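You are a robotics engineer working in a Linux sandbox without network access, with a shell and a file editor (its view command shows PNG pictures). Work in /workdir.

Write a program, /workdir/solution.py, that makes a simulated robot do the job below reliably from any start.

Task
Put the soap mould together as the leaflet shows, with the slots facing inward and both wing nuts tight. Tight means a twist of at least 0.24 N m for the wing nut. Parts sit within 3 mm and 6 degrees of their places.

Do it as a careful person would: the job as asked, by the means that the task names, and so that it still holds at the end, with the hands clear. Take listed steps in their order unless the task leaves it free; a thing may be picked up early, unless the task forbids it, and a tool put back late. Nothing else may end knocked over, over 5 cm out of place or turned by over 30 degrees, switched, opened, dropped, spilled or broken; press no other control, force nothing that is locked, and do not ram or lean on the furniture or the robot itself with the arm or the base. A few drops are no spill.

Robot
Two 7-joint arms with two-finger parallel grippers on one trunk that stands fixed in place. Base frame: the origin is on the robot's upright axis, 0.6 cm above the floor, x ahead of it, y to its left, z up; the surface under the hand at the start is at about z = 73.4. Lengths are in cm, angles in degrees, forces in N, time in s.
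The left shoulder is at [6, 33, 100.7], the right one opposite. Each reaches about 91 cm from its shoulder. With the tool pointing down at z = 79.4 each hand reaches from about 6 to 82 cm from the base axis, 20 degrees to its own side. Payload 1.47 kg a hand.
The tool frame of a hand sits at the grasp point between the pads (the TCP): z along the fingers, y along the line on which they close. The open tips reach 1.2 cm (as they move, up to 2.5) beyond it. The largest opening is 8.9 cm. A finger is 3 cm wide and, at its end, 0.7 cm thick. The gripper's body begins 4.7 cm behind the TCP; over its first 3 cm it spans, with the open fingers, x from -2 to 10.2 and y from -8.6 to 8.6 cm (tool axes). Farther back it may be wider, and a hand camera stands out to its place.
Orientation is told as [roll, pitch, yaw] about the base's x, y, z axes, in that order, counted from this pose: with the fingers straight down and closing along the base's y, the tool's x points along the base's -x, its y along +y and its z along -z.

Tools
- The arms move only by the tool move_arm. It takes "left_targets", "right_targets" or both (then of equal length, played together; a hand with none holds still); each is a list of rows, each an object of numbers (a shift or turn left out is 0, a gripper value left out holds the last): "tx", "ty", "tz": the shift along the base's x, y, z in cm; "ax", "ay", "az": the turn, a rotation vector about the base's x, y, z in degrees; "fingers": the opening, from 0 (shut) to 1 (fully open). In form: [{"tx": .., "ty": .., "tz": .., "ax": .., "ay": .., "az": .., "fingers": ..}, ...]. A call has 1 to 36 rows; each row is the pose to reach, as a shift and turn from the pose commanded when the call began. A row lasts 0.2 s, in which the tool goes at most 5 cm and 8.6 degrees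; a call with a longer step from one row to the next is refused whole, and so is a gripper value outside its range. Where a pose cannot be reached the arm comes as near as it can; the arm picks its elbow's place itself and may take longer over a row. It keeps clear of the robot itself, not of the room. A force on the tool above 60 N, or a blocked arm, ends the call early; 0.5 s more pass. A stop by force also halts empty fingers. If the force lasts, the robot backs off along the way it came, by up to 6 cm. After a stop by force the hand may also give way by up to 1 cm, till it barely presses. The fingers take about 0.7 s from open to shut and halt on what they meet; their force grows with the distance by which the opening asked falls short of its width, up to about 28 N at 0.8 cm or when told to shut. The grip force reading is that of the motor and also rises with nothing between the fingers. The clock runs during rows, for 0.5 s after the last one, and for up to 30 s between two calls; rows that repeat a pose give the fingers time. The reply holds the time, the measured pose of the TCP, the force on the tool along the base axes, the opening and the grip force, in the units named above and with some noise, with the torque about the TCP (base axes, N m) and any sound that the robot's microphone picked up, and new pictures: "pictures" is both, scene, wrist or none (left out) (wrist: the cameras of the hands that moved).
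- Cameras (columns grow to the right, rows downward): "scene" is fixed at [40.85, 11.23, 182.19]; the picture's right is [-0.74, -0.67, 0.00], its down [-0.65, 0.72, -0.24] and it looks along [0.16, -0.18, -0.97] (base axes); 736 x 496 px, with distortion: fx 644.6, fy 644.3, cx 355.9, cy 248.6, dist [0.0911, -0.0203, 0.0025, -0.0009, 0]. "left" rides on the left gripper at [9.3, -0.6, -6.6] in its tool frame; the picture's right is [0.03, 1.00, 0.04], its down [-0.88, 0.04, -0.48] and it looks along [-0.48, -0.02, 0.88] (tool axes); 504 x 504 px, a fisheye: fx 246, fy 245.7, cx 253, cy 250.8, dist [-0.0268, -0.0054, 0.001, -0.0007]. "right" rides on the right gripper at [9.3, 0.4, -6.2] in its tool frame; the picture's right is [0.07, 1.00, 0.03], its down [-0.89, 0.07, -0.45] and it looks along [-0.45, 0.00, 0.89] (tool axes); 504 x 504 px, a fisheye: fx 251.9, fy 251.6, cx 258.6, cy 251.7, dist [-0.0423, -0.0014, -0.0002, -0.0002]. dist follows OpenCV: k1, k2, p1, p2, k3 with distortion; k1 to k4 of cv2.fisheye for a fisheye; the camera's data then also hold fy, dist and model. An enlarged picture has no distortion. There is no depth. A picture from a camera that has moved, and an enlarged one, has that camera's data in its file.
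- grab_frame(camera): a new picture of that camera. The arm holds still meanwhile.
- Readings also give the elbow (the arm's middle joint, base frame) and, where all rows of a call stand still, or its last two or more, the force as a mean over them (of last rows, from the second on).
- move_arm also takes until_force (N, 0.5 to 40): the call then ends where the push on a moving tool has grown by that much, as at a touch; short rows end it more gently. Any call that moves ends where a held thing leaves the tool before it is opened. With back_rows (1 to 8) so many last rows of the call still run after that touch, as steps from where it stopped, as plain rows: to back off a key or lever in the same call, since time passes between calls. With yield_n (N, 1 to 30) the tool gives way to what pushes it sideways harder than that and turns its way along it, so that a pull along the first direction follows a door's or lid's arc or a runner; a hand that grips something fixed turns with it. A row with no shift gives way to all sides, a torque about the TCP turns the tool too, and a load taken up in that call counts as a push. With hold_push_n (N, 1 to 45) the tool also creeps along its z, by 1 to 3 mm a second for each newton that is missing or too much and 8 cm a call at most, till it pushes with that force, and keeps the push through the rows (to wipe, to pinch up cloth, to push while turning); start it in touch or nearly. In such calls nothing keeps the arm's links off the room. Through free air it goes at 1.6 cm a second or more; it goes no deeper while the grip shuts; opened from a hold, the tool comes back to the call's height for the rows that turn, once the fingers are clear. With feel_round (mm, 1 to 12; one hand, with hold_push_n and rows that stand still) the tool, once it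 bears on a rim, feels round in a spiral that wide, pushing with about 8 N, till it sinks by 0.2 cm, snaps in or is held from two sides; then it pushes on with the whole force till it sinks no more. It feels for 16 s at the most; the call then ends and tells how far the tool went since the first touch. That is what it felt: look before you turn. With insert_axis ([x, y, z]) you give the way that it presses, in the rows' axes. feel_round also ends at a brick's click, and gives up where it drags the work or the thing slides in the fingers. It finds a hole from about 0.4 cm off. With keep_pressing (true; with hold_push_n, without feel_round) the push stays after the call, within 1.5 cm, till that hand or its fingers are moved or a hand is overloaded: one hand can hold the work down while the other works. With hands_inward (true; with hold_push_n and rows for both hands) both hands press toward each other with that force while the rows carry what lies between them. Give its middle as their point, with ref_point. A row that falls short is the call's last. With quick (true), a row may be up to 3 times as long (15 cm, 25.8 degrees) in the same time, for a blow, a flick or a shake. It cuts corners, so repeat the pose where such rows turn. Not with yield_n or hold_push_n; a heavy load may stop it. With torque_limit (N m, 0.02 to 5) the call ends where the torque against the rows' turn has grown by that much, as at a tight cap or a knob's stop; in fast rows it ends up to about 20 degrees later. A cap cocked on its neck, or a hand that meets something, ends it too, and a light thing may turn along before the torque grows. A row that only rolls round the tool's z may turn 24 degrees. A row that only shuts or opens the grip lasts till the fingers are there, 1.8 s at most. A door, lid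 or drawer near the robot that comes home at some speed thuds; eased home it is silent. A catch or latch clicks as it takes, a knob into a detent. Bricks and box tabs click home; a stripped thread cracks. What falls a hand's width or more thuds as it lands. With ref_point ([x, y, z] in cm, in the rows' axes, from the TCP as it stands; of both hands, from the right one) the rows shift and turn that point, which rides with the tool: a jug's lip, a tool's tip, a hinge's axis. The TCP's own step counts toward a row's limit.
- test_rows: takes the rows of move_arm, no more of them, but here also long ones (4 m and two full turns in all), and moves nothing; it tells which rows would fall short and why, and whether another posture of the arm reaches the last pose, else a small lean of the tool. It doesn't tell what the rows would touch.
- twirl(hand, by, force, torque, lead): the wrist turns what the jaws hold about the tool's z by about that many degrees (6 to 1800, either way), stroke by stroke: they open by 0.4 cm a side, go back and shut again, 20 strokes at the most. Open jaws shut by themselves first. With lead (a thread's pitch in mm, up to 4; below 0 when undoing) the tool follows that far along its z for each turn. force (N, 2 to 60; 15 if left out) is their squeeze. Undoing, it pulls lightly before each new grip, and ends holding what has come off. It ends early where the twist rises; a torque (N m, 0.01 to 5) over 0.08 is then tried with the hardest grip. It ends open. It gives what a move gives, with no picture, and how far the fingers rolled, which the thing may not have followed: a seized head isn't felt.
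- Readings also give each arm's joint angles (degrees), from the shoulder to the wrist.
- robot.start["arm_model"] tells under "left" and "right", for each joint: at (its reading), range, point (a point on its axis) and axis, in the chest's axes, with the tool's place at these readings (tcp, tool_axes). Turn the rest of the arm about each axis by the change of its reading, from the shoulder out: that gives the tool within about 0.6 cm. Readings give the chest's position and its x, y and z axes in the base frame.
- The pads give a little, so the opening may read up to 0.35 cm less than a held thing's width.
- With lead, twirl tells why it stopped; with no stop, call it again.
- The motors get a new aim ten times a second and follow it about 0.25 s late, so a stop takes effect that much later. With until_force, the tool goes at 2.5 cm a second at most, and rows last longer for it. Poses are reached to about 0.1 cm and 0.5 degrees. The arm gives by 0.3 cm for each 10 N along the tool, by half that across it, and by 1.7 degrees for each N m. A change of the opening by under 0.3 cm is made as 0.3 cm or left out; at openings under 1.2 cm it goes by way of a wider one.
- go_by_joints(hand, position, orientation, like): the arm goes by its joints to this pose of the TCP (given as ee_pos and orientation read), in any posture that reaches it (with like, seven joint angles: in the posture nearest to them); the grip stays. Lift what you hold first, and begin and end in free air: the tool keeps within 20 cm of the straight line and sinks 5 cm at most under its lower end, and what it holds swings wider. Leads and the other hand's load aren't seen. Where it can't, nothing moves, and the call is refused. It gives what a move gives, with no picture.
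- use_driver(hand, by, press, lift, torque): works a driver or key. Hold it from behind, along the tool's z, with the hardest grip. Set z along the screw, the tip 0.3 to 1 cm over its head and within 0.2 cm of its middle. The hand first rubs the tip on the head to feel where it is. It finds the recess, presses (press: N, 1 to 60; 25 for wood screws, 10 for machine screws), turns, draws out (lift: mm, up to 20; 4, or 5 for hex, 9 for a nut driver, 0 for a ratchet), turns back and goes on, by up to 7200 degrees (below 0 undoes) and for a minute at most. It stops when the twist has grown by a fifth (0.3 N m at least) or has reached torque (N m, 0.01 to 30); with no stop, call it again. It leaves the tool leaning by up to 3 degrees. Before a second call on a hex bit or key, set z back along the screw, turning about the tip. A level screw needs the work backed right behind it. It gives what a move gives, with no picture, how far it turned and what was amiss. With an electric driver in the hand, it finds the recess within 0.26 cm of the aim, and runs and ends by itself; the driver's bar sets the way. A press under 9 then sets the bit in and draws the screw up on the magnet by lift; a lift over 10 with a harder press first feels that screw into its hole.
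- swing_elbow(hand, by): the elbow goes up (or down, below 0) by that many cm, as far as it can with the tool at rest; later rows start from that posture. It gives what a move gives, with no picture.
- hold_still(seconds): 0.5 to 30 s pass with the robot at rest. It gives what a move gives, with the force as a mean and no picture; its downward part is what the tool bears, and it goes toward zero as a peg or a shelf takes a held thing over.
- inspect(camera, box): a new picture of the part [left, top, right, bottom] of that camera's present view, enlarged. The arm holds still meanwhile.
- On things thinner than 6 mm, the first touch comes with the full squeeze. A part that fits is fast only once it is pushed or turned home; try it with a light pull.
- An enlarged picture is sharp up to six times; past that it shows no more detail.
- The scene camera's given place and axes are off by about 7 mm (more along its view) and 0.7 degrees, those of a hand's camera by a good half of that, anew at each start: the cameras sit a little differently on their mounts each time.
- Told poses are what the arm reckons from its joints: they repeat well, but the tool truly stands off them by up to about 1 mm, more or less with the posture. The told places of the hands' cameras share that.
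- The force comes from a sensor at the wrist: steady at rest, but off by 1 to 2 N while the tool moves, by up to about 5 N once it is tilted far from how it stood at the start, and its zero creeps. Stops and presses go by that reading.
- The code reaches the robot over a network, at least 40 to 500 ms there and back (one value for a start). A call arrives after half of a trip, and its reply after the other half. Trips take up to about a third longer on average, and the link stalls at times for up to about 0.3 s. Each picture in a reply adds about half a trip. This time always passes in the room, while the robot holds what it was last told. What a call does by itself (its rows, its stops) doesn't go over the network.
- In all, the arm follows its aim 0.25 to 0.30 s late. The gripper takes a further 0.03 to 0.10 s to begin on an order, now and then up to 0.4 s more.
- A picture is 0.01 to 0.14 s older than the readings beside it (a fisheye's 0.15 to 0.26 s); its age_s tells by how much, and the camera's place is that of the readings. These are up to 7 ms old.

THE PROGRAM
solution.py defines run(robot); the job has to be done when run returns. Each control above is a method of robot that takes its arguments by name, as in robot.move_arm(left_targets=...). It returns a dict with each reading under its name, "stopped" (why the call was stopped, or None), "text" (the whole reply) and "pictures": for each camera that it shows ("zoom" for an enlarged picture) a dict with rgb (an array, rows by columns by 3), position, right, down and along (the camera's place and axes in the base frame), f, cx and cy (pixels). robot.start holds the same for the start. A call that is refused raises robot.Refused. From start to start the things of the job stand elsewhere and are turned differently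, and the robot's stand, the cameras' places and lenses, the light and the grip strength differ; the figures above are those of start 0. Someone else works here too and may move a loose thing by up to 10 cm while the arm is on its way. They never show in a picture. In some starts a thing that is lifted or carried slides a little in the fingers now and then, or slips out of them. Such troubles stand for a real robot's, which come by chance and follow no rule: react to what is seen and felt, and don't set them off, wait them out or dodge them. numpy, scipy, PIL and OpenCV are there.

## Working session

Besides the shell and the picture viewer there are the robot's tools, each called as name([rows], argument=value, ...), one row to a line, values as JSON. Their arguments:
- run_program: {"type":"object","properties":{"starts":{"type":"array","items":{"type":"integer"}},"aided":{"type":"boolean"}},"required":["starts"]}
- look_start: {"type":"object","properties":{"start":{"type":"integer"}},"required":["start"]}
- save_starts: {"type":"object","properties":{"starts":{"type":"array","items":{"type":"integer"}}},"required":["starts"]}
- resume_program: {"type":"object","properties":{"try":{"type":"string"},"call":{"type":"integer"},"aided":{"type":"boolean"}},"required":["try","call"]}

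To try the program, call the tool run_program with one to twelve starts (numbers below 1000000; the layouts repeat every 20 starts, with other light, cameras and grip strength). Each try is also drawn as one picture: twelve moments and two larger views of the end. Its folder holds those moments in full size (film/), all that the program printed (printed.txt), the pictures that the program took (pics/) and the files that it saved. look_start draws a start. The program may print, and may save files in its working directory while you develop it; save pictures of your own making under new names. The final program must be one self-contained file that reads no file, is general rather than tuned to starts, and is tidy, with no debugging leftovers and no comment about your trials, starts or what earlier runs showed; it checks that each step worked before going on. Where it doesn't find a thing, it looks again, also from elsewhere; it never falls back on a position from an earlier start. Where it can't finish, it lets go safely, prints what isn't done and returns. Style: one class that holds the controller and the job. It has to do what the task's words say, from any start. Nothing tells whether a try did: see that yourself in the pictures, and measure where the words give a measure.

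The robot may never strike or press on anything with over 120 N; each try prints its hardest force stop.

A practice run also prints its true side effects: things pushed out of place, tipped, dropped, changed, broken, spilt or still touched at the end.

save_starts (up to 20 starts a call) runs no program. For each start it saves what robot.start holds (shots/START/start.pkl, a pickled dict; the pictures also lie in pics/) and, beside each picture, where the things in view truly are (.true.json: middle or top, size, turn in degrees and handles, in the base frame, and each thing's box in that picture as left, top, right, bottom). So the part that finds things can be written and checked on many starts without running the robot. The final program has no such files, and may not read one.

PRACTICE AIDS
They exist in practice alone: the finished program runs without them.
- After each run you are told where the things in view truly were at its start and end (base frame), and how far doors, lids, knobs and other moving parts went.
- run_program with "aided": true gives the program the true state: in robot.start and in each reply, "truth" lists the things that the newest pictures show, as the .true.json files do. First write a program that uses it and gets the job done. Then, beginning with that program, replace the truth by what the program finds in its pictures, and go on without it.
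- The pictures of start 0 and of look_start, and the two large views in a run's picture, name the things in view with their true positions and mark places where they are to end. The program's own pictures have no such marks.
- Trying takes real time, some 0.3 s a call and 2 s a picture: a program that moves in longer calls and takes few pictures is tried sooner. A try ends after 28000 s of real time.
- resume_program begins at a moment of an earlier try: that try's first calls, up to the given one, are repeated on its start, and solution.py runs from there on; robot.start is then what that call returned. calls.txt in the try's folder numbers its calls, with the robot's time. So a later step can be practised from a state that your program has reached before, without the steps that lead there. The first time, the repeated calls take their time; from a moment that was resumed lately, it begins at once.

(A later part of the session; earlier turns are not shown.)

View /workdir/v/a.png

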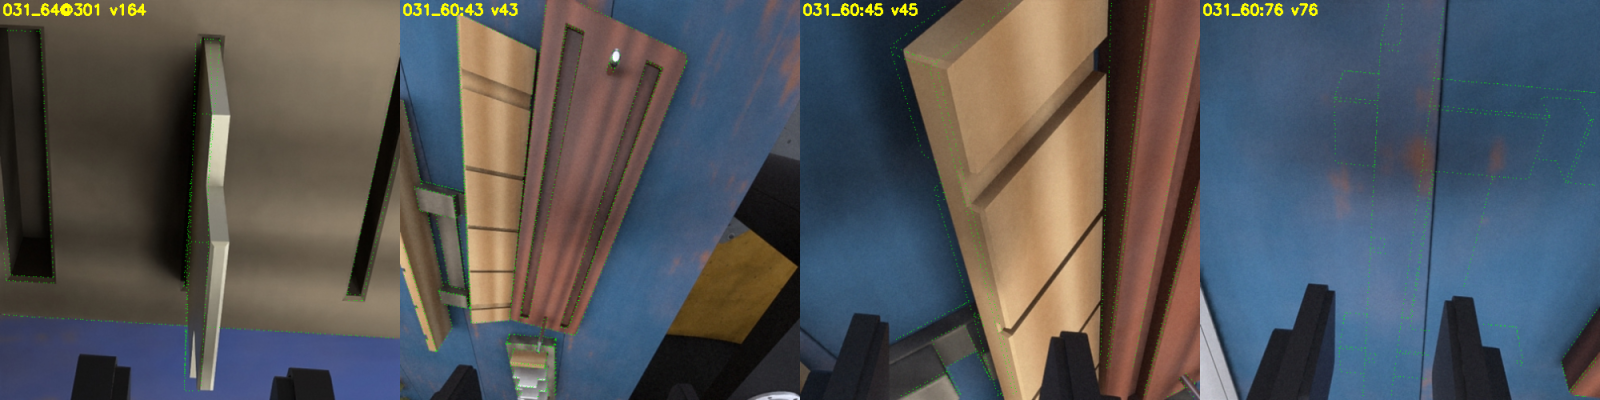

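```bash
cd /workdir && ls && wc -l src/*.py && cat build.sh && cat src/g_work.py
```

```text
__pycache__
bench.py
build.sh
collect.py
dev.py
e1.py
ed.py
hard.py
lg.sh
lib.py
mk.sh
mock.py
mock2.py
mont.py
mv.py
nat.py
old
pics
replay.py
rl.sh
runs
shm.py
shots
sm.py
solution.py
src
start0
sv.py
t1.py
t10.py
t11.py
t12.py
t13.py
t2.py
t3.py
t4.py
t5.py
t6.py
t7.py
t8.py
t9.py
tr.sh
v
x1.py
x2.py
x3.py
x4.py
   103 src/a_geom.py
   220 src/b_shapes.py
   405 src/c_view.py
   262 src/d_arm.py
   296 src/e_motion.py
   304 src/f_find.py
   648 src/g_work.py
     2 src/z_run.py
  2240 total
#!/bin/bash
# build.sh [extra files]: dev build;  build.sh final: the clean program
cd /workdir
if [ "$1" = final ]; then cat src/[a-z]_*.py > solution.py; else cat src/[a-z]_*.py dev.py "$@" > solution.py; fi
python3 -m py_compile solution.py && date
    # ------------------------------------------------------------ planning

    def seat_of(self, kind, seat):
        """Where a seat is now."""
        frame = SEATS[kind][seat]
        return self.base.frame @ pose(frame[:3, 3] * self.scale, frame[:3, :3])

    def slots_offset(self):
        """How far the mouths of the slots are shifted and turned, as the boards stand in their grooves."""
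        a, b = (inward(self.base, outward(board, (0, 0, BOARD_HEIGHT))) * self.scale
                for board in sorted(self.fitted("board"), key=lambda board: board.seat))
        return pose((a + b) / 2 * [1, 1, 0], turn(Z, heading(b - a) - 90))

    def seat_goals(self, kind):
        taken = [part.seat for part in self.fitted(kind)]
        lean, sweep = (8, 180) if kind == "wing nut" else (50, 0)
        return [Record(frame=self.seat_of(kind, seat) @ pose(rotation=turn(Z, spin)), seat=seat, spin=spin, cost=0,
                       hover=ENTRY[kind] + 1.3, leeway=3.2 if kind in PLATES else 0, lean=lean, sweep=sweep)
                for seat in range(len(SEATS[kind])) if seat not in taken for spin in SPINS[kind]]

    def free_spots(self, part, count):
        """Points of the bare table within easy reach, with room for the part round them."""
        clear, room = self.chart.room[::4, ::4], min(part.shape.radius, 6) + 3
        grid = np.stack(np.meshgrid(self.chart.xs, self.chart.ys, [self.table], indexing="ij"), -1)[::4, ::4, 0]
        spots, clear = grid[clear > room], clear[clear > room]
        for thing in without(self.things, part):
            clear = np.minimum(clear, norm(spots[:, None, :2] - outward(thing, thing.shape.skin[::7])[:, :2]).min(1))
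        reach = np.min([((norm(spots[:, :2] - arm.shoulder[:2]) - 50) / 10) ** 2
                        + (max(0, norm(goal.frame[:2, 3] - arm.shoulder[:2]) - 60) / 4) ** 2
                        for arm in self.arms for goal in self.seat_goals(part.kind)], axis=0)
        costs = reach + norm(spots - middle(part)) / 40 - np.minimum(clear, 14) / 4
        chosen = []
        for k in np.argsort(costs):
            if clear[k] > room and len(chosen) < count and all(norm(spots[k] - spot) > 8 for spot in chosen):
                chosen.append(spots[k])
        return chosen

    def table_goals(self, part, tilts):
        """Goals on the bare table, with the part tilted so far from upright; a nut then falls back on its foot or side."""
        goals = []
        for (rank, spot), tilt, yaw in product(enumerate(self.free_spots(part, 4)), tilts, range(0, 360, 30)):
            frame, rest = (pose(spot * [1, 1, 0], turn(Z, yaw)) @ self.lying(part.kind, turn(X, each)).frame
                           for each in (tilt, 90 * int(tilt / 90)))
            goals.append(Record(frame=frame, rest=rest, seat=None, hover=HOVER, leeway=0.3, lean=63, sweep=0,
                                cost=(tilt / 14) ** 2 + 0.2 * rank))
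        return goals

    def reachable(self, arm, *tools):
        """The strain of these tool poses; it is infinite if one is out of reach."""
        stands = [posture(arm.shoulder, tool) for tool in tools]
        return max(map(strain, stands)) if all(map(in_reach, stands)) else np.inf

    def shortfall(self, arm, tool, width, goal, obstacles):
        """How far over its goal a part has to be let go for the hand to stay clear; infinite if that is too far."""
        for short in np.arange(0, goal.leeway + 0.1, 0.3):
            if not self.blocked(arm, shifted(tool, short * Z), width + 0.7, obstacles, 0.08):
                return short
        return np.inf

    def takes(self, part, ways=grasps):
        """The grasps of a part that an arm can reach, cheapest first."""
        lowest = corners([part])[:, 2].min()
        floor = lowest if abs(lowest - self.table - BASE_TOP) < 0.4 else self.table
        takes = [Record(arm=arm, grasp=grasp, free=None, cost=grasp.cost + 0.1 * (arm.side * middle(part)[1] < 0)
                        + self.reachable(arm, grasp.tool, backed(grasp.tool, grasp, HOVER)))
                 for grasp, arm in product(ways(part, floor), self.arms)]
        return sorted((take for take in takes if take.cost < np.inf), key=lambda take: take.cost)

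    def can_take(self, take, part):
        """Whether the hand has room to come to a grasp and to close on nothing but the part."""
        if take.free is None:
            grasp, play = take.grasp, min(1.6, take.grasp.opening - take.grasp.width)
            tools = [backed(grasp.tool, grasp, rise) for rise in (0, 1.2, HOVER)]
            take.free = not (any(self.blocked(take.arm, tool, grasp.opening, self.obstacles(part), margin)
                                 or any(touches(limb, part, 0.3 * play) for limb in gripper(tool, grasp.opening))
                                 for tool, margin in zip(tools, (0.2, 0.2, 0.5)))
                             or self.blocked(take.arm, grasp.tool, grasp.width, self.obstacles(part), -0.1))
        return take.free

    def delivery(self, take, goal, part):
        """The cost of bringing a part to a goal with a grasp; infinite if that can't be done."""
        tool = goal.frame @ inverse(take.grasp.grip)
        rolled = [tool @ pose(rotation=turn(Z, each)) for each in range(0, goal.sweep + 1, 20)]
        cost = self.reachable(take.arm, shifted(tool, goal.hover * Z), *rolled)
        if cost < np.inf:
            cost += 0.4 * self.shortfall(take.arm, tool, take.grasp.width, goal, self.obstacles(part))
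        return cost

    def can_carry(self, take, part, frame):
        """Whether there is a way for the part from where it is taken to a pose."""
        grasp = take.grasp
        return self.route(take.arm, backed(grasp.tool, grasp, HOVER), frame @ inverse(grasp.grip), grasp.width,
                          self.obstacles(part), moved(part, grasp.grip)) is not None

    def plan(self, part, goals):
        """The cheapest way for one hand to take the part and put it on one of the goals, or None."""
        options, frames = [], np.reshape([goal.frame for goal in goals], (-1, 4, 4))
        for take in self.takes(part) if goals else []:
            tools = frames @ inverse(take.grasp.grip)
            leans = np.degrees(np.arccos(np.clip(-tools[:, 2, 2], -1, 1)))
            turned = np.abs(wrapped(heading(tools[:, :3, 1]) - heading(take.grasp.tool[:3, 1])))
            costs = take.cost + (leans / 35) ** 2 + turned / 500
            options += [(costs[k] + goal.cost, take, goal) for k, goal in enumerate(goals) if leans[k] < goal.lean]
        plans = []
        for cost, take, goal in sorted(options, key=lambda option: option[0]):
            if len(plans) > 5 or any(plan.cost < cost - 0.3 for plan in plans):
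                break
            cost += self.delivery(take, goal, part) if self.can_take(take, part) else np.inf
            if cost < np.inf:
                plans.append(Record(takes=[take], goal=goal, cost=cost))
        return next((plan for plan in sorted(plans, key=lambda plan: plan.cost)
                     if self.can_carry(plan.takes[0], part, shifted(plan.goal.frame, plan.goal.hover * Z))), None)

    def meeting(self, first, second, part):
        """A pose of the part at which it can pass from the first hand's grasp to the second's, or None."""
        def stations(frame):
            tools = [frame @ inverse(take.grasp.grip) for take in (first, second)]
            return [(take, tool, backed(tool, take.grasp, distance))
                    for take, tool, distance in zip((first, second), tools, (RETREAT, HOVER))]

        options = [(sum(self.reachable(take.arm, tool, back) + (angle(tool[:3, 2], -Z) / 50) ** 2
                        for take, tool, back in stations(frame)), frame)
                   for frame in meetings(first.grasp.grip, second.grasp.grip, first.arm.side, self.table)]
        for cost, frame in sorted(options, key=lambda option: option[0])[:4]:
            others = [limbs(take.arm.shoulder, tool, take.grasp.opening) for take, tool, _ in stations(frame)[::-1]]
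            obstacles = self.obstacles(part) + [moved(part, frame)]
            if cost < np.inf and self.can_carry(first, part, frame) and all(
                    self.route(take.arm, self.parking(take.arm), back, FULL_OPENING, obstacles + other)
                    for (take, _, back), other in zip(stations(frame), others)):
                return frame
        return None

    def plan_handover(self, part):
        """The cheapest way to a seat on which one hand takes the part and passes it to the other, or None."""
        firsts = list(islice((take for take in self.takes(part) if self.can_take(take, part)), 30))
        if not firsts or part.kind == "wing nut":
            return None
        seconds = [(take.cost + self.delivery(take, goal, part), take, goal) for goal in self.seat_goals(part.kind)
                   for arm in self.arms for take in islice((take for take in self.takes(moved(part, goal.frame))
                                                            if take.arm is arm and take.grasp.way == 0), 30)]
        pairs = sorted(((first.cost + cost, first, second, goal) for first, (cost, second, goal) in product(firsts, seconds)
                        if cost < np.inf and first.arm is not second.arm), key=lambda pair: pair[0])
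        for cost, first, second, goal in islice((pair for pair in pairs if go_together(pair[1].grasp, pair[2].grasp)), 40):
            frame = self.meeting(first, second, part)
            if frame is not None:
                return Record(takes=[first, second], meeting=frame, goal=goal, cost=cost)
        return None

    def plan_relaying(self, part):
        """A way to lay a nut down, or tip it off its head, so that it can be stood up; or None."""
        def handy(nut):
            return any(take.cost < 2 and angle(take.grasp.grip[:3, 2], -Z) < 55 and self.can_take(take, nut)
                       for take in self.takes(nut))

        with self.missing([part]):
            plans = (self.plan(part, [goal for goal in self.table_goals(part, both(tilt)) if handy(moved(part, goal.rest))])
                     for tilt in (90, 130, 150) if part.kind == "wing nut")
            return next(filter(None, plans), None)

    def plan_fetching(self, part):
        """A grasp by which a part can at least be brought to a handier place, or None."""
        for ways in [grasps] + [rough_grasps] * 12:
            for take in islice((take for take in self.takes(part, ways) if self.can_take(take, part)), 6):
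                if self.can_carry(take, part, self.parking(take.arm) @ take.grasp.grip):
                    return Record(takes=[take], goal=None)
        return None

    def frees(self, part, shift):
        """Whether a part can slide so far, and be taken there."""
        way = [moved(part, frame) for frame in line(part.frame, shifted(part.frame, shift), 1.0)]
        with self.missing([part]):
            return (self.on_table(middle(way[-1])) > 5 and all(self.has_room([each], 0.5) for each in way[1:]) and any(
                self.can_take(take, way[-2]) for ways in (grasps, rough_grasps) for take in self.takes(way[-2], ways)[:300]))

    def plan_pushing(self, part):
        """A way to push a part out of a tight place with the shut fingers, or None."""
        for length, yaw in product((4, 6, 9), range(0, 360, 30)):
            way = self.base.frame[:3, :3] @ turn(Z, yaw) @ X
            for tool in pushing_poses(part, way) if self.frees(part, length * way) else []:
                tools = [tool @ pose(-HOVER * Z), tool] + line(tool, shifted(tool, (length + 0.4) * way), 1.0)
                for arm in self.nearest_first(middle(part)):
                    if self.reachable(arm, *tools) < 2 and not any(
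                            self.blocked(arm, each, 0, self.obstacles(part), 0.15) for each in tools):
                        return Record(takes=[], goal=None, arm=arm, tools=tools)
        return None

    def choose(self, kind):
        """A loose part and the most direct plan for it; one that has strayed from its rack comes first."""
        loose = sorted((part for part in self.parts(kind) if part.seat is None), key=lambda part: middle(part)[0])
        planners = [lambda part: self.plan(part, self.seat_goals(kind)),
                    lambda part: self.plan(part, self.table_goals(part, STANDING_TILTS.get(kind, (0,)))),
                    self.plan_handover, self.plan_relaying, self.plan_fetching, self.plan_pushing]
        for racked, planner, part in product((False, True), planners, loose):
            plan = racked == bool(part.carrier) and planner(part)
            if plan:
                return part, plan
        raise RuntimeError(f"no {kind} can be taken")

    # ------------------------------------------------------------ taking and putting down

    def grasp(self, arm, part, grasp, tool):
        """Closes the fingers on a part, coming from a little way back; beside a thin one they first feel for the table."""
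        self.slide(arm, backed(tool, grasp, HOVER - 1))
        if np.ptp(corners([part])[:, 2]) < 0.7 and not self.other(arm).load:
            arrived = self.slide(arm, backed(tool, grasp, 0.6), 0.4, grasp.width + 0.9)
            self.slide(arm, backed(tool, grasp, -0.8), 0.07, until_force=3)
        else:
            arrived = self.slide(arm, tool, 0.4, until_force=6)
        width = self.set_fingers(arm, 0) if arrived else 0
        least, most = (0, grasp.width + 0.5) if grasp.way is None else (grasp.width - 0.45, grasp.width + 0.25)
        if not max(0.15, least) < width < most:
            self.set_fingers(arm, grasp.opening)
            self.slide(arm, backed(tool, grasp, HOVER), 0.5)
            raise Mishap("the fingers missed it")
        arm.load, arm.grip, arm.width = part, pinched(part, grasp, self.tool(arm)), width
        part.carrier = part.seat = None

    def pick(self, part, take):
        """Takes the part and lifts it, unless a close look finds it somewhere else."""
        arm, grasp, planned = take.arm, take.grasp, part.frame
        expect(self.go(arm, backed(grasp.tool, grasp, HOVER), grasp.opening), "the hand did not get to it")
        if not self.confirm(arm, part, outward(part, grasp.point)):
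< truncated lines 285-398 >
...ard")], self.obstacles(), 0.08)
        if self.other(arm).parked:
            around = np.vstack([patches[0] + offset for offset in product(both(2), both(2), (0, -5))])
            aside = self.look(self.other(arm), around)
            slack = [(aside[0].stance.slack, 3 * STANCE_SPREAD)]
            if fit(aside, [group(family, FIXED)], self.obstacles(), 0.3, slack) > SURE - 0.1:
                views += aside
        return views

    def seated_tool(self, arm, goal):
        """The tool's pose when the part in the hand is on its seat."""
        offset = self.slots_offset() if arm.load.kind in PLATES else pose()
        return self.seat_of(arm.load.kind, goal.seat) @ offset @ pose(rotation=turn(Z, goal.spin)) @ inverse(arm.grip)

    def line_up(self, arm, goal):
        """Brings the part in the hand right over its seat, by sight."""
        part = arm.load
        for _ in range(6):
            hover = shifted(self.seated_tool(arm, goal), goal.hover * self.base.frame[:3, 2])
            distance, degrees = gap(hover, self.tool(arm))
            (self.slide if distance < 1.5 and degrees < 8 else self.go)(arm, hover)
            points = self.near(part, carry(self.tool(arm), 2 * Z), 9)
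            foot = points[points[:, 2] < points[:, 2].min() + 0.5]
            under = np.vstack([foot + offset for offset in product(both(1), both(1), (0, -2))])
            views = self.see_mould(arm, part, points, under)
            if not views:
                self.find_again(self.base)
                continue
            self.see_load(arm, views)
            foot = part.shape.box[::2]
            off = inward(moved(part, self.seated_tool(arm, goal) @ arm.grip), outward(part, foot)) - foot
            if np.abs(off[:, :2]).max() < 0.3:
                return
        raise Mishap("it does not line up with its seat")

    def height_over(self, arm, tool):
        return (self.tool(arm)[:3, 3] - tool[:3, 3]) @ self.base.frame[:3, 2]

    def lower(self, arm, tool, entry, short, force=5):
        """Lowers the hand to so far short of a pose, or till something bears it; slowly at the entry and the end."""
        heights = [self.height_over(arm, tool)]
        while heights[-1] > short:
            gently = abs(heights[-1] - entry - 0.1) < 0.55 or heights[-1] < short + 0.7
            heights.append(max(short, heights[-1] - (0.1 if gently else 0.35)))
        tools = [shifted(tool, height * self.base.frame[:3, 2]) for height in heights + [short]]
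        self.play(arm, line(arm.aim, tools[0]) + tools[1:], until_force=force)
        return self.height_over(arm, tool)

    def wiggle(self, arm):
        """Circles a little while pressing lightly, so that an edge that has caught slips into its slot."""
        offsets = [turn(Z, 720 * share) @ X * 0.2 * np.sin(np.pi * share) - 0.1 * Z for share in np.linspace(0, 1, 16)]
        self.play(arm, [shifted(arm.aim, offset) for offset in offsets] + [arm.aim] * 2)

    def insert(self, arm, goal):
        """Carries the part in the hand to its seat and lowers it in."""
        part = arm.load
        entry = ENTRY[part.kind] * self.scale
        for attempt in range(4):
            self.line_up(arm, goal)
            tool = self.seated_tool(arm, goal)
            short = min(self.shortfall(arm, tool, arm.width, goal, self.obstacles(part)), goal.leeway) or -0.2
            enough = max(short, 0) + DEEP_ENOUGH[part.kind]
            height = self.lower(arm, tool, entry, short)
            if part.kind not in ON_STUDS and enough < height < entry + 0.3:
                self.wiggle(arm)
                height = self.lower(arm, tool, entry, short)
            elif abs(height - entry) < 0.3 and attempt:
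                self.play(arm, [arm.aim] * 3, hold_push_n=5, feel_round=4, insert_axis=[0, 0, -1])
                arm.aim, height = self.tool(arm), self.height_over(arm, tool)
                tool = shifted(arm.aim, -height * Z)
            if enough < height < entry - 0.25:
                height = self.lower(arm, tool, entry, short, 10)
            if height < enough:
                return
            self.slide(arm, shifted(tool, goal.hover * Z), 1.0)
        raise Mishap("it does not go into its seat")

    def note_seated(self, part, goal):
        """Counts a part as fitted; a nut stays as high and as turned as it is, till it is run down."""
        frame = self.seat_of(part.kind, goal.seat) @ pose(rotation=turn(Z, goal.spin))
        if part.kind == "wing nut":
            offset = inverse(frame) @ part.frame
            frame = frame @ pose(offset[2, 3] * Z, footprint(offset)[:3, :3])
        part.carrier, part.seat, part.home = self.base, goal.seat, inverse(self.base.frame) @ frame
        self.level(self.family(self.base))

    def seen_seated(self, views, part):
        with self.missing([part]):
            return best_of(self.sighting(views, [part], SEATED, doubt) for doubt in (0.2, 0.08))

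    def sits_right(self, arm, part):
        """Looks whether a part that was let go is where it belongs."""
        views = self.see_mould(arm, part, self.near(part, carry(self.tool(arm), 6 * Z), 9))
        seen = views and self.seen_seated(views, part)
        return bool(seen) and seen.score > SURE and norm(middle(seen.things[0]) - middle(part)) < 0.3

    def fit_part(self, arm, goal):
        """Puts the part in the hand on a seat, and presses it home if it sticks on the way."""
        part = arm.load
        self.insert(arm, goal)
        tool = self.seated_tool(arm, goal)
        if part.kind == "wing nut":
            self.roll(arm, min(179, 150 - self.wrist(arm)), hold_push_n=3, torque_limit=0.15)
            arm.aim, arm.trust = self.tool(arm), 1
        self.let_go(arm, 0.8, HOVER * Z)
        self.note_seated(part, goal)
        if self.sits_right(arm, part):
            return
        if part.kind in PLATES:
            above = arm.aim
            self.set_fingers(arm, 0)
            self.slide(arm, tool, 0.2, until_force=8)
            self.slide(arm, above)
        if not self.sits_right(arm, part):
            part.carrier = part.seat = None
            raise Mishap("it does not sit right")

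    def note_if_seated(self, part):
        """Counts a part as fitted if it has been found on a free seat."""
        nearest, straightest = (0.9, 16) if part.kind == "wing nut" else (0.35, 5)
        for goal in self.seat_goals(part.kind):
            distance, degrees = gap(goal.frame, part.frame)
            if distance < nearest and degrees < straightest:
                self.note_seated(part, goal)

    def carry_out(self, part, plan):
        if not plan.takes:
            self.push(part, plan.arm, plan.tools)
        elif not self.pick(part, plan.takes[0]):
            return
        if len(plan.takes) > 1:
            self.hand_over(part, plan)
        if plan.goal is None:
            self.recover(part)
        else:
            (self.put_down if plan.goal.seat is None else self.fit_part)(plan.takes[-1].arm, plan.goal)

    def recover(self, part):
        """Empties the hands and finds out where the part has come to rest."""
        for arm in self.arms:
            self.set_aside(arm)
        self.find_again(part)
        self.note_if_seated(part)

    def review(self):
        """Looks the mould over from all sides, and then for any part that has been knocked off its seat."""
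        views = [view for pair in self.views_round(middle(self.base), 3) for view in pair]
        for part in self.family(self.base)[1:] if self.follow_mould(views) else []:
            if self.seen_seated(views, part).score < GONE:
                part.carrier = part.seat = None
                self.recover(part)

    def place(self, kind):
        """Gets one more part of this kind onto a seat."""
        fell_on_mould = False
        for _ in range(14):
            for board in self.fitted("board"):
                if angle(board.home[:3, 2], Z) > 2:
                    self.right_board(board)
            part, plan = self.choose(kind)
            fell_on_mould |= any(touches(part, other, 1.5) for other in self.family(self.base)[1:])
            try:
                self.carry_out(part, plan)
            except Mishap as mishap:
                print(f"{kind}: {mishap}")
                self.recover(part)
            if part.seat is not None:
                break
        else:
            raise RuntimeError(f"the {kind} could not be fitted")
        if fell_on_mould:
            self.review()

    def assemble(self):
        """Fits the parts in the leaflet's order."""
        for _ in range(16):
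            wanted = [kind for kind in SEATS if self.seat_goals(kind)]
            if not wanted:
                return
            self.place(wanted[0])
        raise RuntimeError("the parts do not stay on their seats")

    # ------------------------------------------------------------ the nuts

    def wrist(self, arm):
        """The last joint's angle, counted clockwise."""
        return -arm.side * self.read(arm, "joint angles")[6]

    def twist(self, arm):
        """The torque with which the work resists a clockwise roll."""
        return -self.read(arm, "torque") @ self.tool(arm)[:3, 2]

    def fork_point(self, nut):
        return carry(nut.frame, (FORK_HEIGHT * self.scale + tip_of(FORK_OPENING)) * Z)

    def reach_wings(self, arm, nut):
        """Comes down on a nut, by sight, with the fingers either side of its wings."""
        def astride():
            tools = [pointing(self.fork_point(nut), heading(nut.frame[:3, 0]) + half) for half in (0, 180)]
            return min(tools, key=lambda tool: abs(posture(arm.shoulder, tool).roll) + gap(tool, arm.aim)[1] / 4)

        for _ in range(3):
            if self.travel(arm, shifted(astride(), HOVER * Z), CLEAR_OF_WINGS):
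                views = self.look(arm, None, self.square(middle(nut), 4) + (nut.frame[2, 3] - self.table) * Z)
                if not self.recognise(views, self.family(self.base), 11):
                    self.find_again(self.base)
                    continue
                self.score(views, [nut], SPINNING, 0.3)
                nut.frame[2, 3] = self.table + nut.home[2, 3]
                tool = astride()
                if gap(shifted(tool, HOVER * Z), arm.aim)[0] < 1.5:
                    self.slide(arm, shifted(tool, 1.5 * Z), opening=2.4)
                    if self.slide(arm, tool, 0.2, until_force=5):
                        return
        raise RuntimeError("a hand cannot get at a nut's wings")

    def fork(self, arm, nut, back):
        """Opens the fingers, rolls back and sets them loosely either side of the nut's wings."""
        self.set_fingers(arm, CLEAR_OF_WINGS)
        self.roll(arm, -back)
        tool = pose(self.fork_point(nut), arm.aim[:3, :3])
        if gap(tool, arm.aim)[0] > 0.12:
            self.slide(arm, tool)
        if self.set_fingers(arm, FORK_OPENING) > FORK_OPENING + 0.6:
            raise RuntimeError("the fingers missed a nut's wings")

    def grip_wings(self, arm):
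        """Shuts the fingers from the fork by steps, so as not to jolt the mould."""
        for share in (2 / 3, 1 / 3, 0):
            self.set_fingers(arm, share * FORK_OPENING)

    def hold_mould(self, arm, nut):
        """Keeps the mould from turning by gripping a nut's wings, with the camera away from the other hand."""
        if angle(arm.aim[:3, 0], (middle(self.base) - middle(nut)) * [1, 1, 0]) < 45 and abs(self.wrist(arm)) > 15:
            self.fork(arm, nut, HALF_TURN * np.sign(self.wrist(arm)))
        self.grip_wings(arm)

    def run_down(self, arm, nut):
        """Spins a nut, half a turn at a time, till it bears on the yoke."""
        lowest = self.table + SEATS["wing nut"][nut.seat][2, 3] * self.scale
        self.set_fingers(arm, FORK_OPENING)
        for _ in range(26):
            if self.wrist(arm) > 60:
                self.fork(arm, nut, HALF_TURN)
            start = self.wrist(arm)
            self.roll(arm, min(HALF_TURN, 100 - start), torque_limit=SEATED_TWIST)
            nut.frame[2, 3] = max(lowest, nut.frame[2, 3] - PITCH * (self.wrist(arm) - start) / 360)
            if "torque" in (self.reading["stopped"] or ""):
                return
        raise RuntimeError("a nut does not run down its thread")

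    def nudge(self, arm, degrees):
        """Rolls the tool slowly and rests, so that the twist can be read."""
        step = pose(rotation=turn(Z, degrees / 2))
        self.play(arm, [arm.aim @ step] + [arm.aim @ step @ step] * 4)

    def tighten(self, arm, nut):
        """Grips the wings and turns in small steps; tells whether the full twist was reached."""
        self.set_fingers(arm, CLEAR_OF_WINGS)
        self.settle(arm)
        zero = self.twist(arm)
        self.fork(arm, nut, HALF_TURN if self.wrist(arm) > 40 else 10)
        self.grip_wings(arm)
        twist, start = 0, self.wrist(arm)
        while twist < FINAL_TWIST and self.wrist(arm) < start + 110:
            self.nudge(arm, np.clip((FINAL_TWIST - twist) / 0.01, 3, 12))
            twist = self.twist(arm) - zero
        for _ in range(8):
            if self.twist(arm) - zero > 0.08:
                self.nudge(arm, -1)
        return twist >= FINAL_TWIST

    def fasten(self):
        """Tightens each nut with the hand on its side, while the other hand holds the mould."""
        pairs = list(zip(self.arms, sorted(self.parts("wing nut"), key=lambda nut: -middle(nut)[1])))
        for arm in self.arms:
            self.park(arm)
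        for arm, nut in pairs:
            self.reach_wings(arm, nut)
        for working, holding in (pairs, pairs[::-1]):
            self.hold_mould(*holding)
            for _ in range(6):
                self.run_down(*working)
                if self.tighten(*working):
                    self.tight += 1
                    break

    # ------------------------------------------------------------ the whole job

    def stand_down(self):
        """Puts down what the hands hold and takes them away from the work."""
        for arm in self.arms:
            if not arm.load and not arm.parked:
                self.set_fingers(arm, max(2, self.opening(arm)))
                self.slide(arm, drawn_in(arm.shoulder, shifted(arm.aim, HOVER * Z)), 1.0)
        for arm in self.arms:
            self.set_aside(arm)
            self.park(arm)

    def run(self):
        try:
            self.take_stock()
            self.assemble()
            self.fasten()
        except (RuntimeError, self.robot.Refused) as trouble:
            print(f"Stopped: {trouble}")
        with suppress(RuntimeError, self.robot.Refused):
            self.stand_down()
        left = {f"{kind} to fit": len(seats) - len(self.fitted(kind)) for kind, seats in SEATS.items()}
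        left = [f"{count} x {what}" for what, count in {**left, "wing nut to tighten": 2 - self.tight}.items() if count]
        print("Not done: " + ", ".join(left) if left else "The mould is put together and both wing nuts are tight.")
```

```bash
cd /workdir && sed -n 200,325p src/g_work.py
```

```text
    def grasp(self, arm, part, grasp, tool):
        """Closes the fingers on a part, coming from a little way back; beside a thin one they first feel for the table."""
        self.slide(arm, backed(tool, grasp, HOVER - 1))
        if np.ptp(corners([part])[:, 2]) < 0.7 and not self.other(arm).load:
            arrived = self.slide(arm, backed(tool, grasp, 0.6), 0.4, grasp.width + 0.9)
            self.slide(arm, backed(tool, grasp, -0.8), 0.07, until_force=3)
        else:
            arrived = self.slide(arm, tool, 0.4, until_force=6)
        width = self.set_fingers(arm, 0) if arrived else 0
        least, most = (0, grasp.width + 0.5) if grasp.way is None else (grasp.width - 0.45, grasp.width + 0.25)
        if not max(0.15, least) < width < most:
            self.set_fingers(arm, grasp.opening)
            self.slide(arm, backed(tool, grasp, HOVER), 0.5)
            raise Mishap("the fingers missed it")
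        arm.load, arm.grip, arm.width = part, pinched(part, grasp, self.tool(arm)), width
        part.carrier = part.seat = None

    def pick(self, part, take):
        """Takes the part and lifts it, unless a close look finds it somewhere else."""
        arm, grasp, planned = take.arm, take.grasp, part.frame
        expect(self.go(arm, backed(grasp.tool, grasp, HOVER), grasp.opening), "the hand did not get to it")
        if not self.confirm(arm, part, outward(part, grasp.point)):
            self.refuted.append(middle(part))
            raise Mishap("it is not where it was")
        tool = part.frame @ inverse(planned) @ grasp.tool
        distance, degrees = gap(tool, grasp.tool)
        if distance > 1 or degrees > 10:
            return False
        self.grasp(arm, part, grasp, tool)
        self.slide(arm, backed(tool, grasp, HOVER), 0.5)
        return True

    def let_go(self, arm, play, away):
        arm.load = None
        self.set_fingers(arm, arm.width + play)
        self.slide(arm, shifted(arm.aim, away), 1.0)

    def see_load(self, arm, views):
        """Corrects the pose of the part in the hand, which may have slid and turned between the pads."""
        part, pads = arm.load, self.tool(arm) @ pose(1.5 * Z)
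        frames = [part.frame] + [part.frame @ pose(rotation=turn(Z, 180))] * (part.kind == "board")
        slid = [pads @ pose((x, 0, z), turn(Y, tilt)) @ inverse(pads) @ part.frame
                for (x, z), tilt in product(((0, 0), (0, 1), (-1, 0.5), (1, 0.5)), (0, -8, 8, -22, 22))]
        with self.missing([part]):
            found = [self.sighting(views, [moved(part, frame)], GRIPPED, doubt, pads)
                     for frame, doubt in product(frames, (0.15, 0.5))]
            if not any(each.score > CERTAIN for each in found):
                found += [self.sighting(views, [moved(part, frame)], GRIPPED, 0.4, pads) for frame in slid]
        expect(self.adopt([part], found, SURE - 0.05), "it sits badly in the fingers")
        arm.grip = inverse(self.tool(arm)) @ part.frame

    def look_at_load(self, arm, part):
        return self.look(arm, None, self.near(part, carry(self.tool(arm), 3 * Z), 9))

    def hand_over(self, part, plan):
        """Passes the part from the first hand of the plan to the second."""
        (giver, giving), (taker, taking) = ((take.arm, take.grasp) for take in plan.takes)
        expect(self.go(giver, plan.meeting @ inverse(giver.grip)), "there is no way to the other hand")
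        self.see_load(giver, self.look_at_load(giver, part))
        ready = backed(part.frame @ inverse(taking.grip), taking, HOVER)
        expect(self.travel(taker, ready, taking.opening), "the other hand did not get to it")
        self.see_load(giver, self.look_at_load(giver, part) + self.look_at_load(taker, part))
        self.grasp(taker, part, taking, part.frame @ inverse(taking.grip))
        self.let_go(giver, 1.6, RETREAT * giver.aim[:3, :3] @ giving.back)

    def put_down(self, arm, goal):
        """Stands the part in the hand on the table."""
        part, tool = arm.load, goal.frame @ inverse(arm.grip)
        expect(self.go(arm, shifted(tool, HOVER * Z)), "there is no way to put it down")
        self.lower(arm, tool, 0, -0.2)
        self.let_go(arm, 1.7, HOVER * Z)
        part.rest = goal.rest
        self.level([part])

    def push(self, part, arm, tools):
        """Sets the shut fingers on or behind a part and moves it gently along."""
        above, start, *_, end = tools
        shift = end[:3, 3] - start[:3, 3]
        expect(self.go(arm, above, 0), "the hand did not get to it")
        if lies_flat(part):
            self.slide(arm, start @ pose(Z), 0.25, until_force=3)
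            self.play(arm, [arm.aim] * 3 + line(arm.aim, shifted(arm.aim, shift), 0.4), hold_push_n=4)
            arm.aim, arm.trust = self.tool(arm), 1
        elif self.slide(arm, start, 0.3, until_force=3):
            self.slide(arm, end, 0.4, until_force=4)
        part.frame = shifted(part.frame, shift)
        self.slide(arm, arm.aim @ pose(-HOVER * Z), 1.0)

    def set_aside(self, arm):
        """Lowers what the hand holds, however it sits there, onto the bare table and lets go of it."""
        while arm.load:
            with suppress(Mishap):
                height = arm.aim[2, 3] - corners([arm.load] + self.body(arm))[:, 2].min()
                for spot, spin in product(self.free_spots(arm.load, 12), (0, 60, -60, 120, -120, 180)):
                    tool = pose(spot + (height + 6) * Z, turn(Z, spin) @ arm.aim[:3, :3])
                    if self.reachable(arm, tool) < 1 and self.go(arm, tool):
                        break
                self.slide(arm, shifted(arm.aim, (self.table + height - 1 - arm.aim[2, 3]) * Z), 0.25, until_force=4)
                self.let_go(arm, 2.5, 8 * Z)

    # ------------------------------------------------------------ fitting parts

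    def see_lean(self, views, board):
        """Notes whether a fitted board stands upright or, wedged by a plate, leans outward in its groove."""
        frames = [self.seat_of("board", board.seat) @ pose(rotation=turn(X, lean)) for lean in (0, 4, 7, 10)]
        with self.missing([board]):
            scores = [self.sighting(views, [moved(board, frame)], SLOTTED, 0.1, frame).score for frame in frames]
        scores[0] = max(SURE, scores[0] + 0.1)
        board.home = inverse(self.base.frame) @ frames[np.argmax(scores)]

    def right_board(self, board):
        """Pushes a leaning board back upright with the shut fingers."""
        seat = self.seat_of("board", board.seat)
        point = carry(seat, (0, -0.6 * self.scale - 0.7, BOARD_HEIGHT * self.scale - 1 + tip_of(0)))
        arm, away = self.nearest_first(point)[0], -seat[:3, 1]
        tool = min((pointing(point, heading(seat[:3, 0]) + half) for half in (0, 180)),
                   key=lambda tool: abs(posture(arm.shoulder, tool).roll))
        if self.go(arm, shifted(tool, 2.2 * away), 0):
            self.slide(arm, tool, 0.12, until_force=4)
            self.slide(arm, shifted(arm.aim, away + HOVER * Z), 0.5)
        board.frame, board.home = seat, inverse(self.base.frame) @ seat

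    def follow_mould(self, views):
        """Corrects the mould's pose and the lean of its boards; tells whether the views show it."""
        self.level(self.family(self.base))
```

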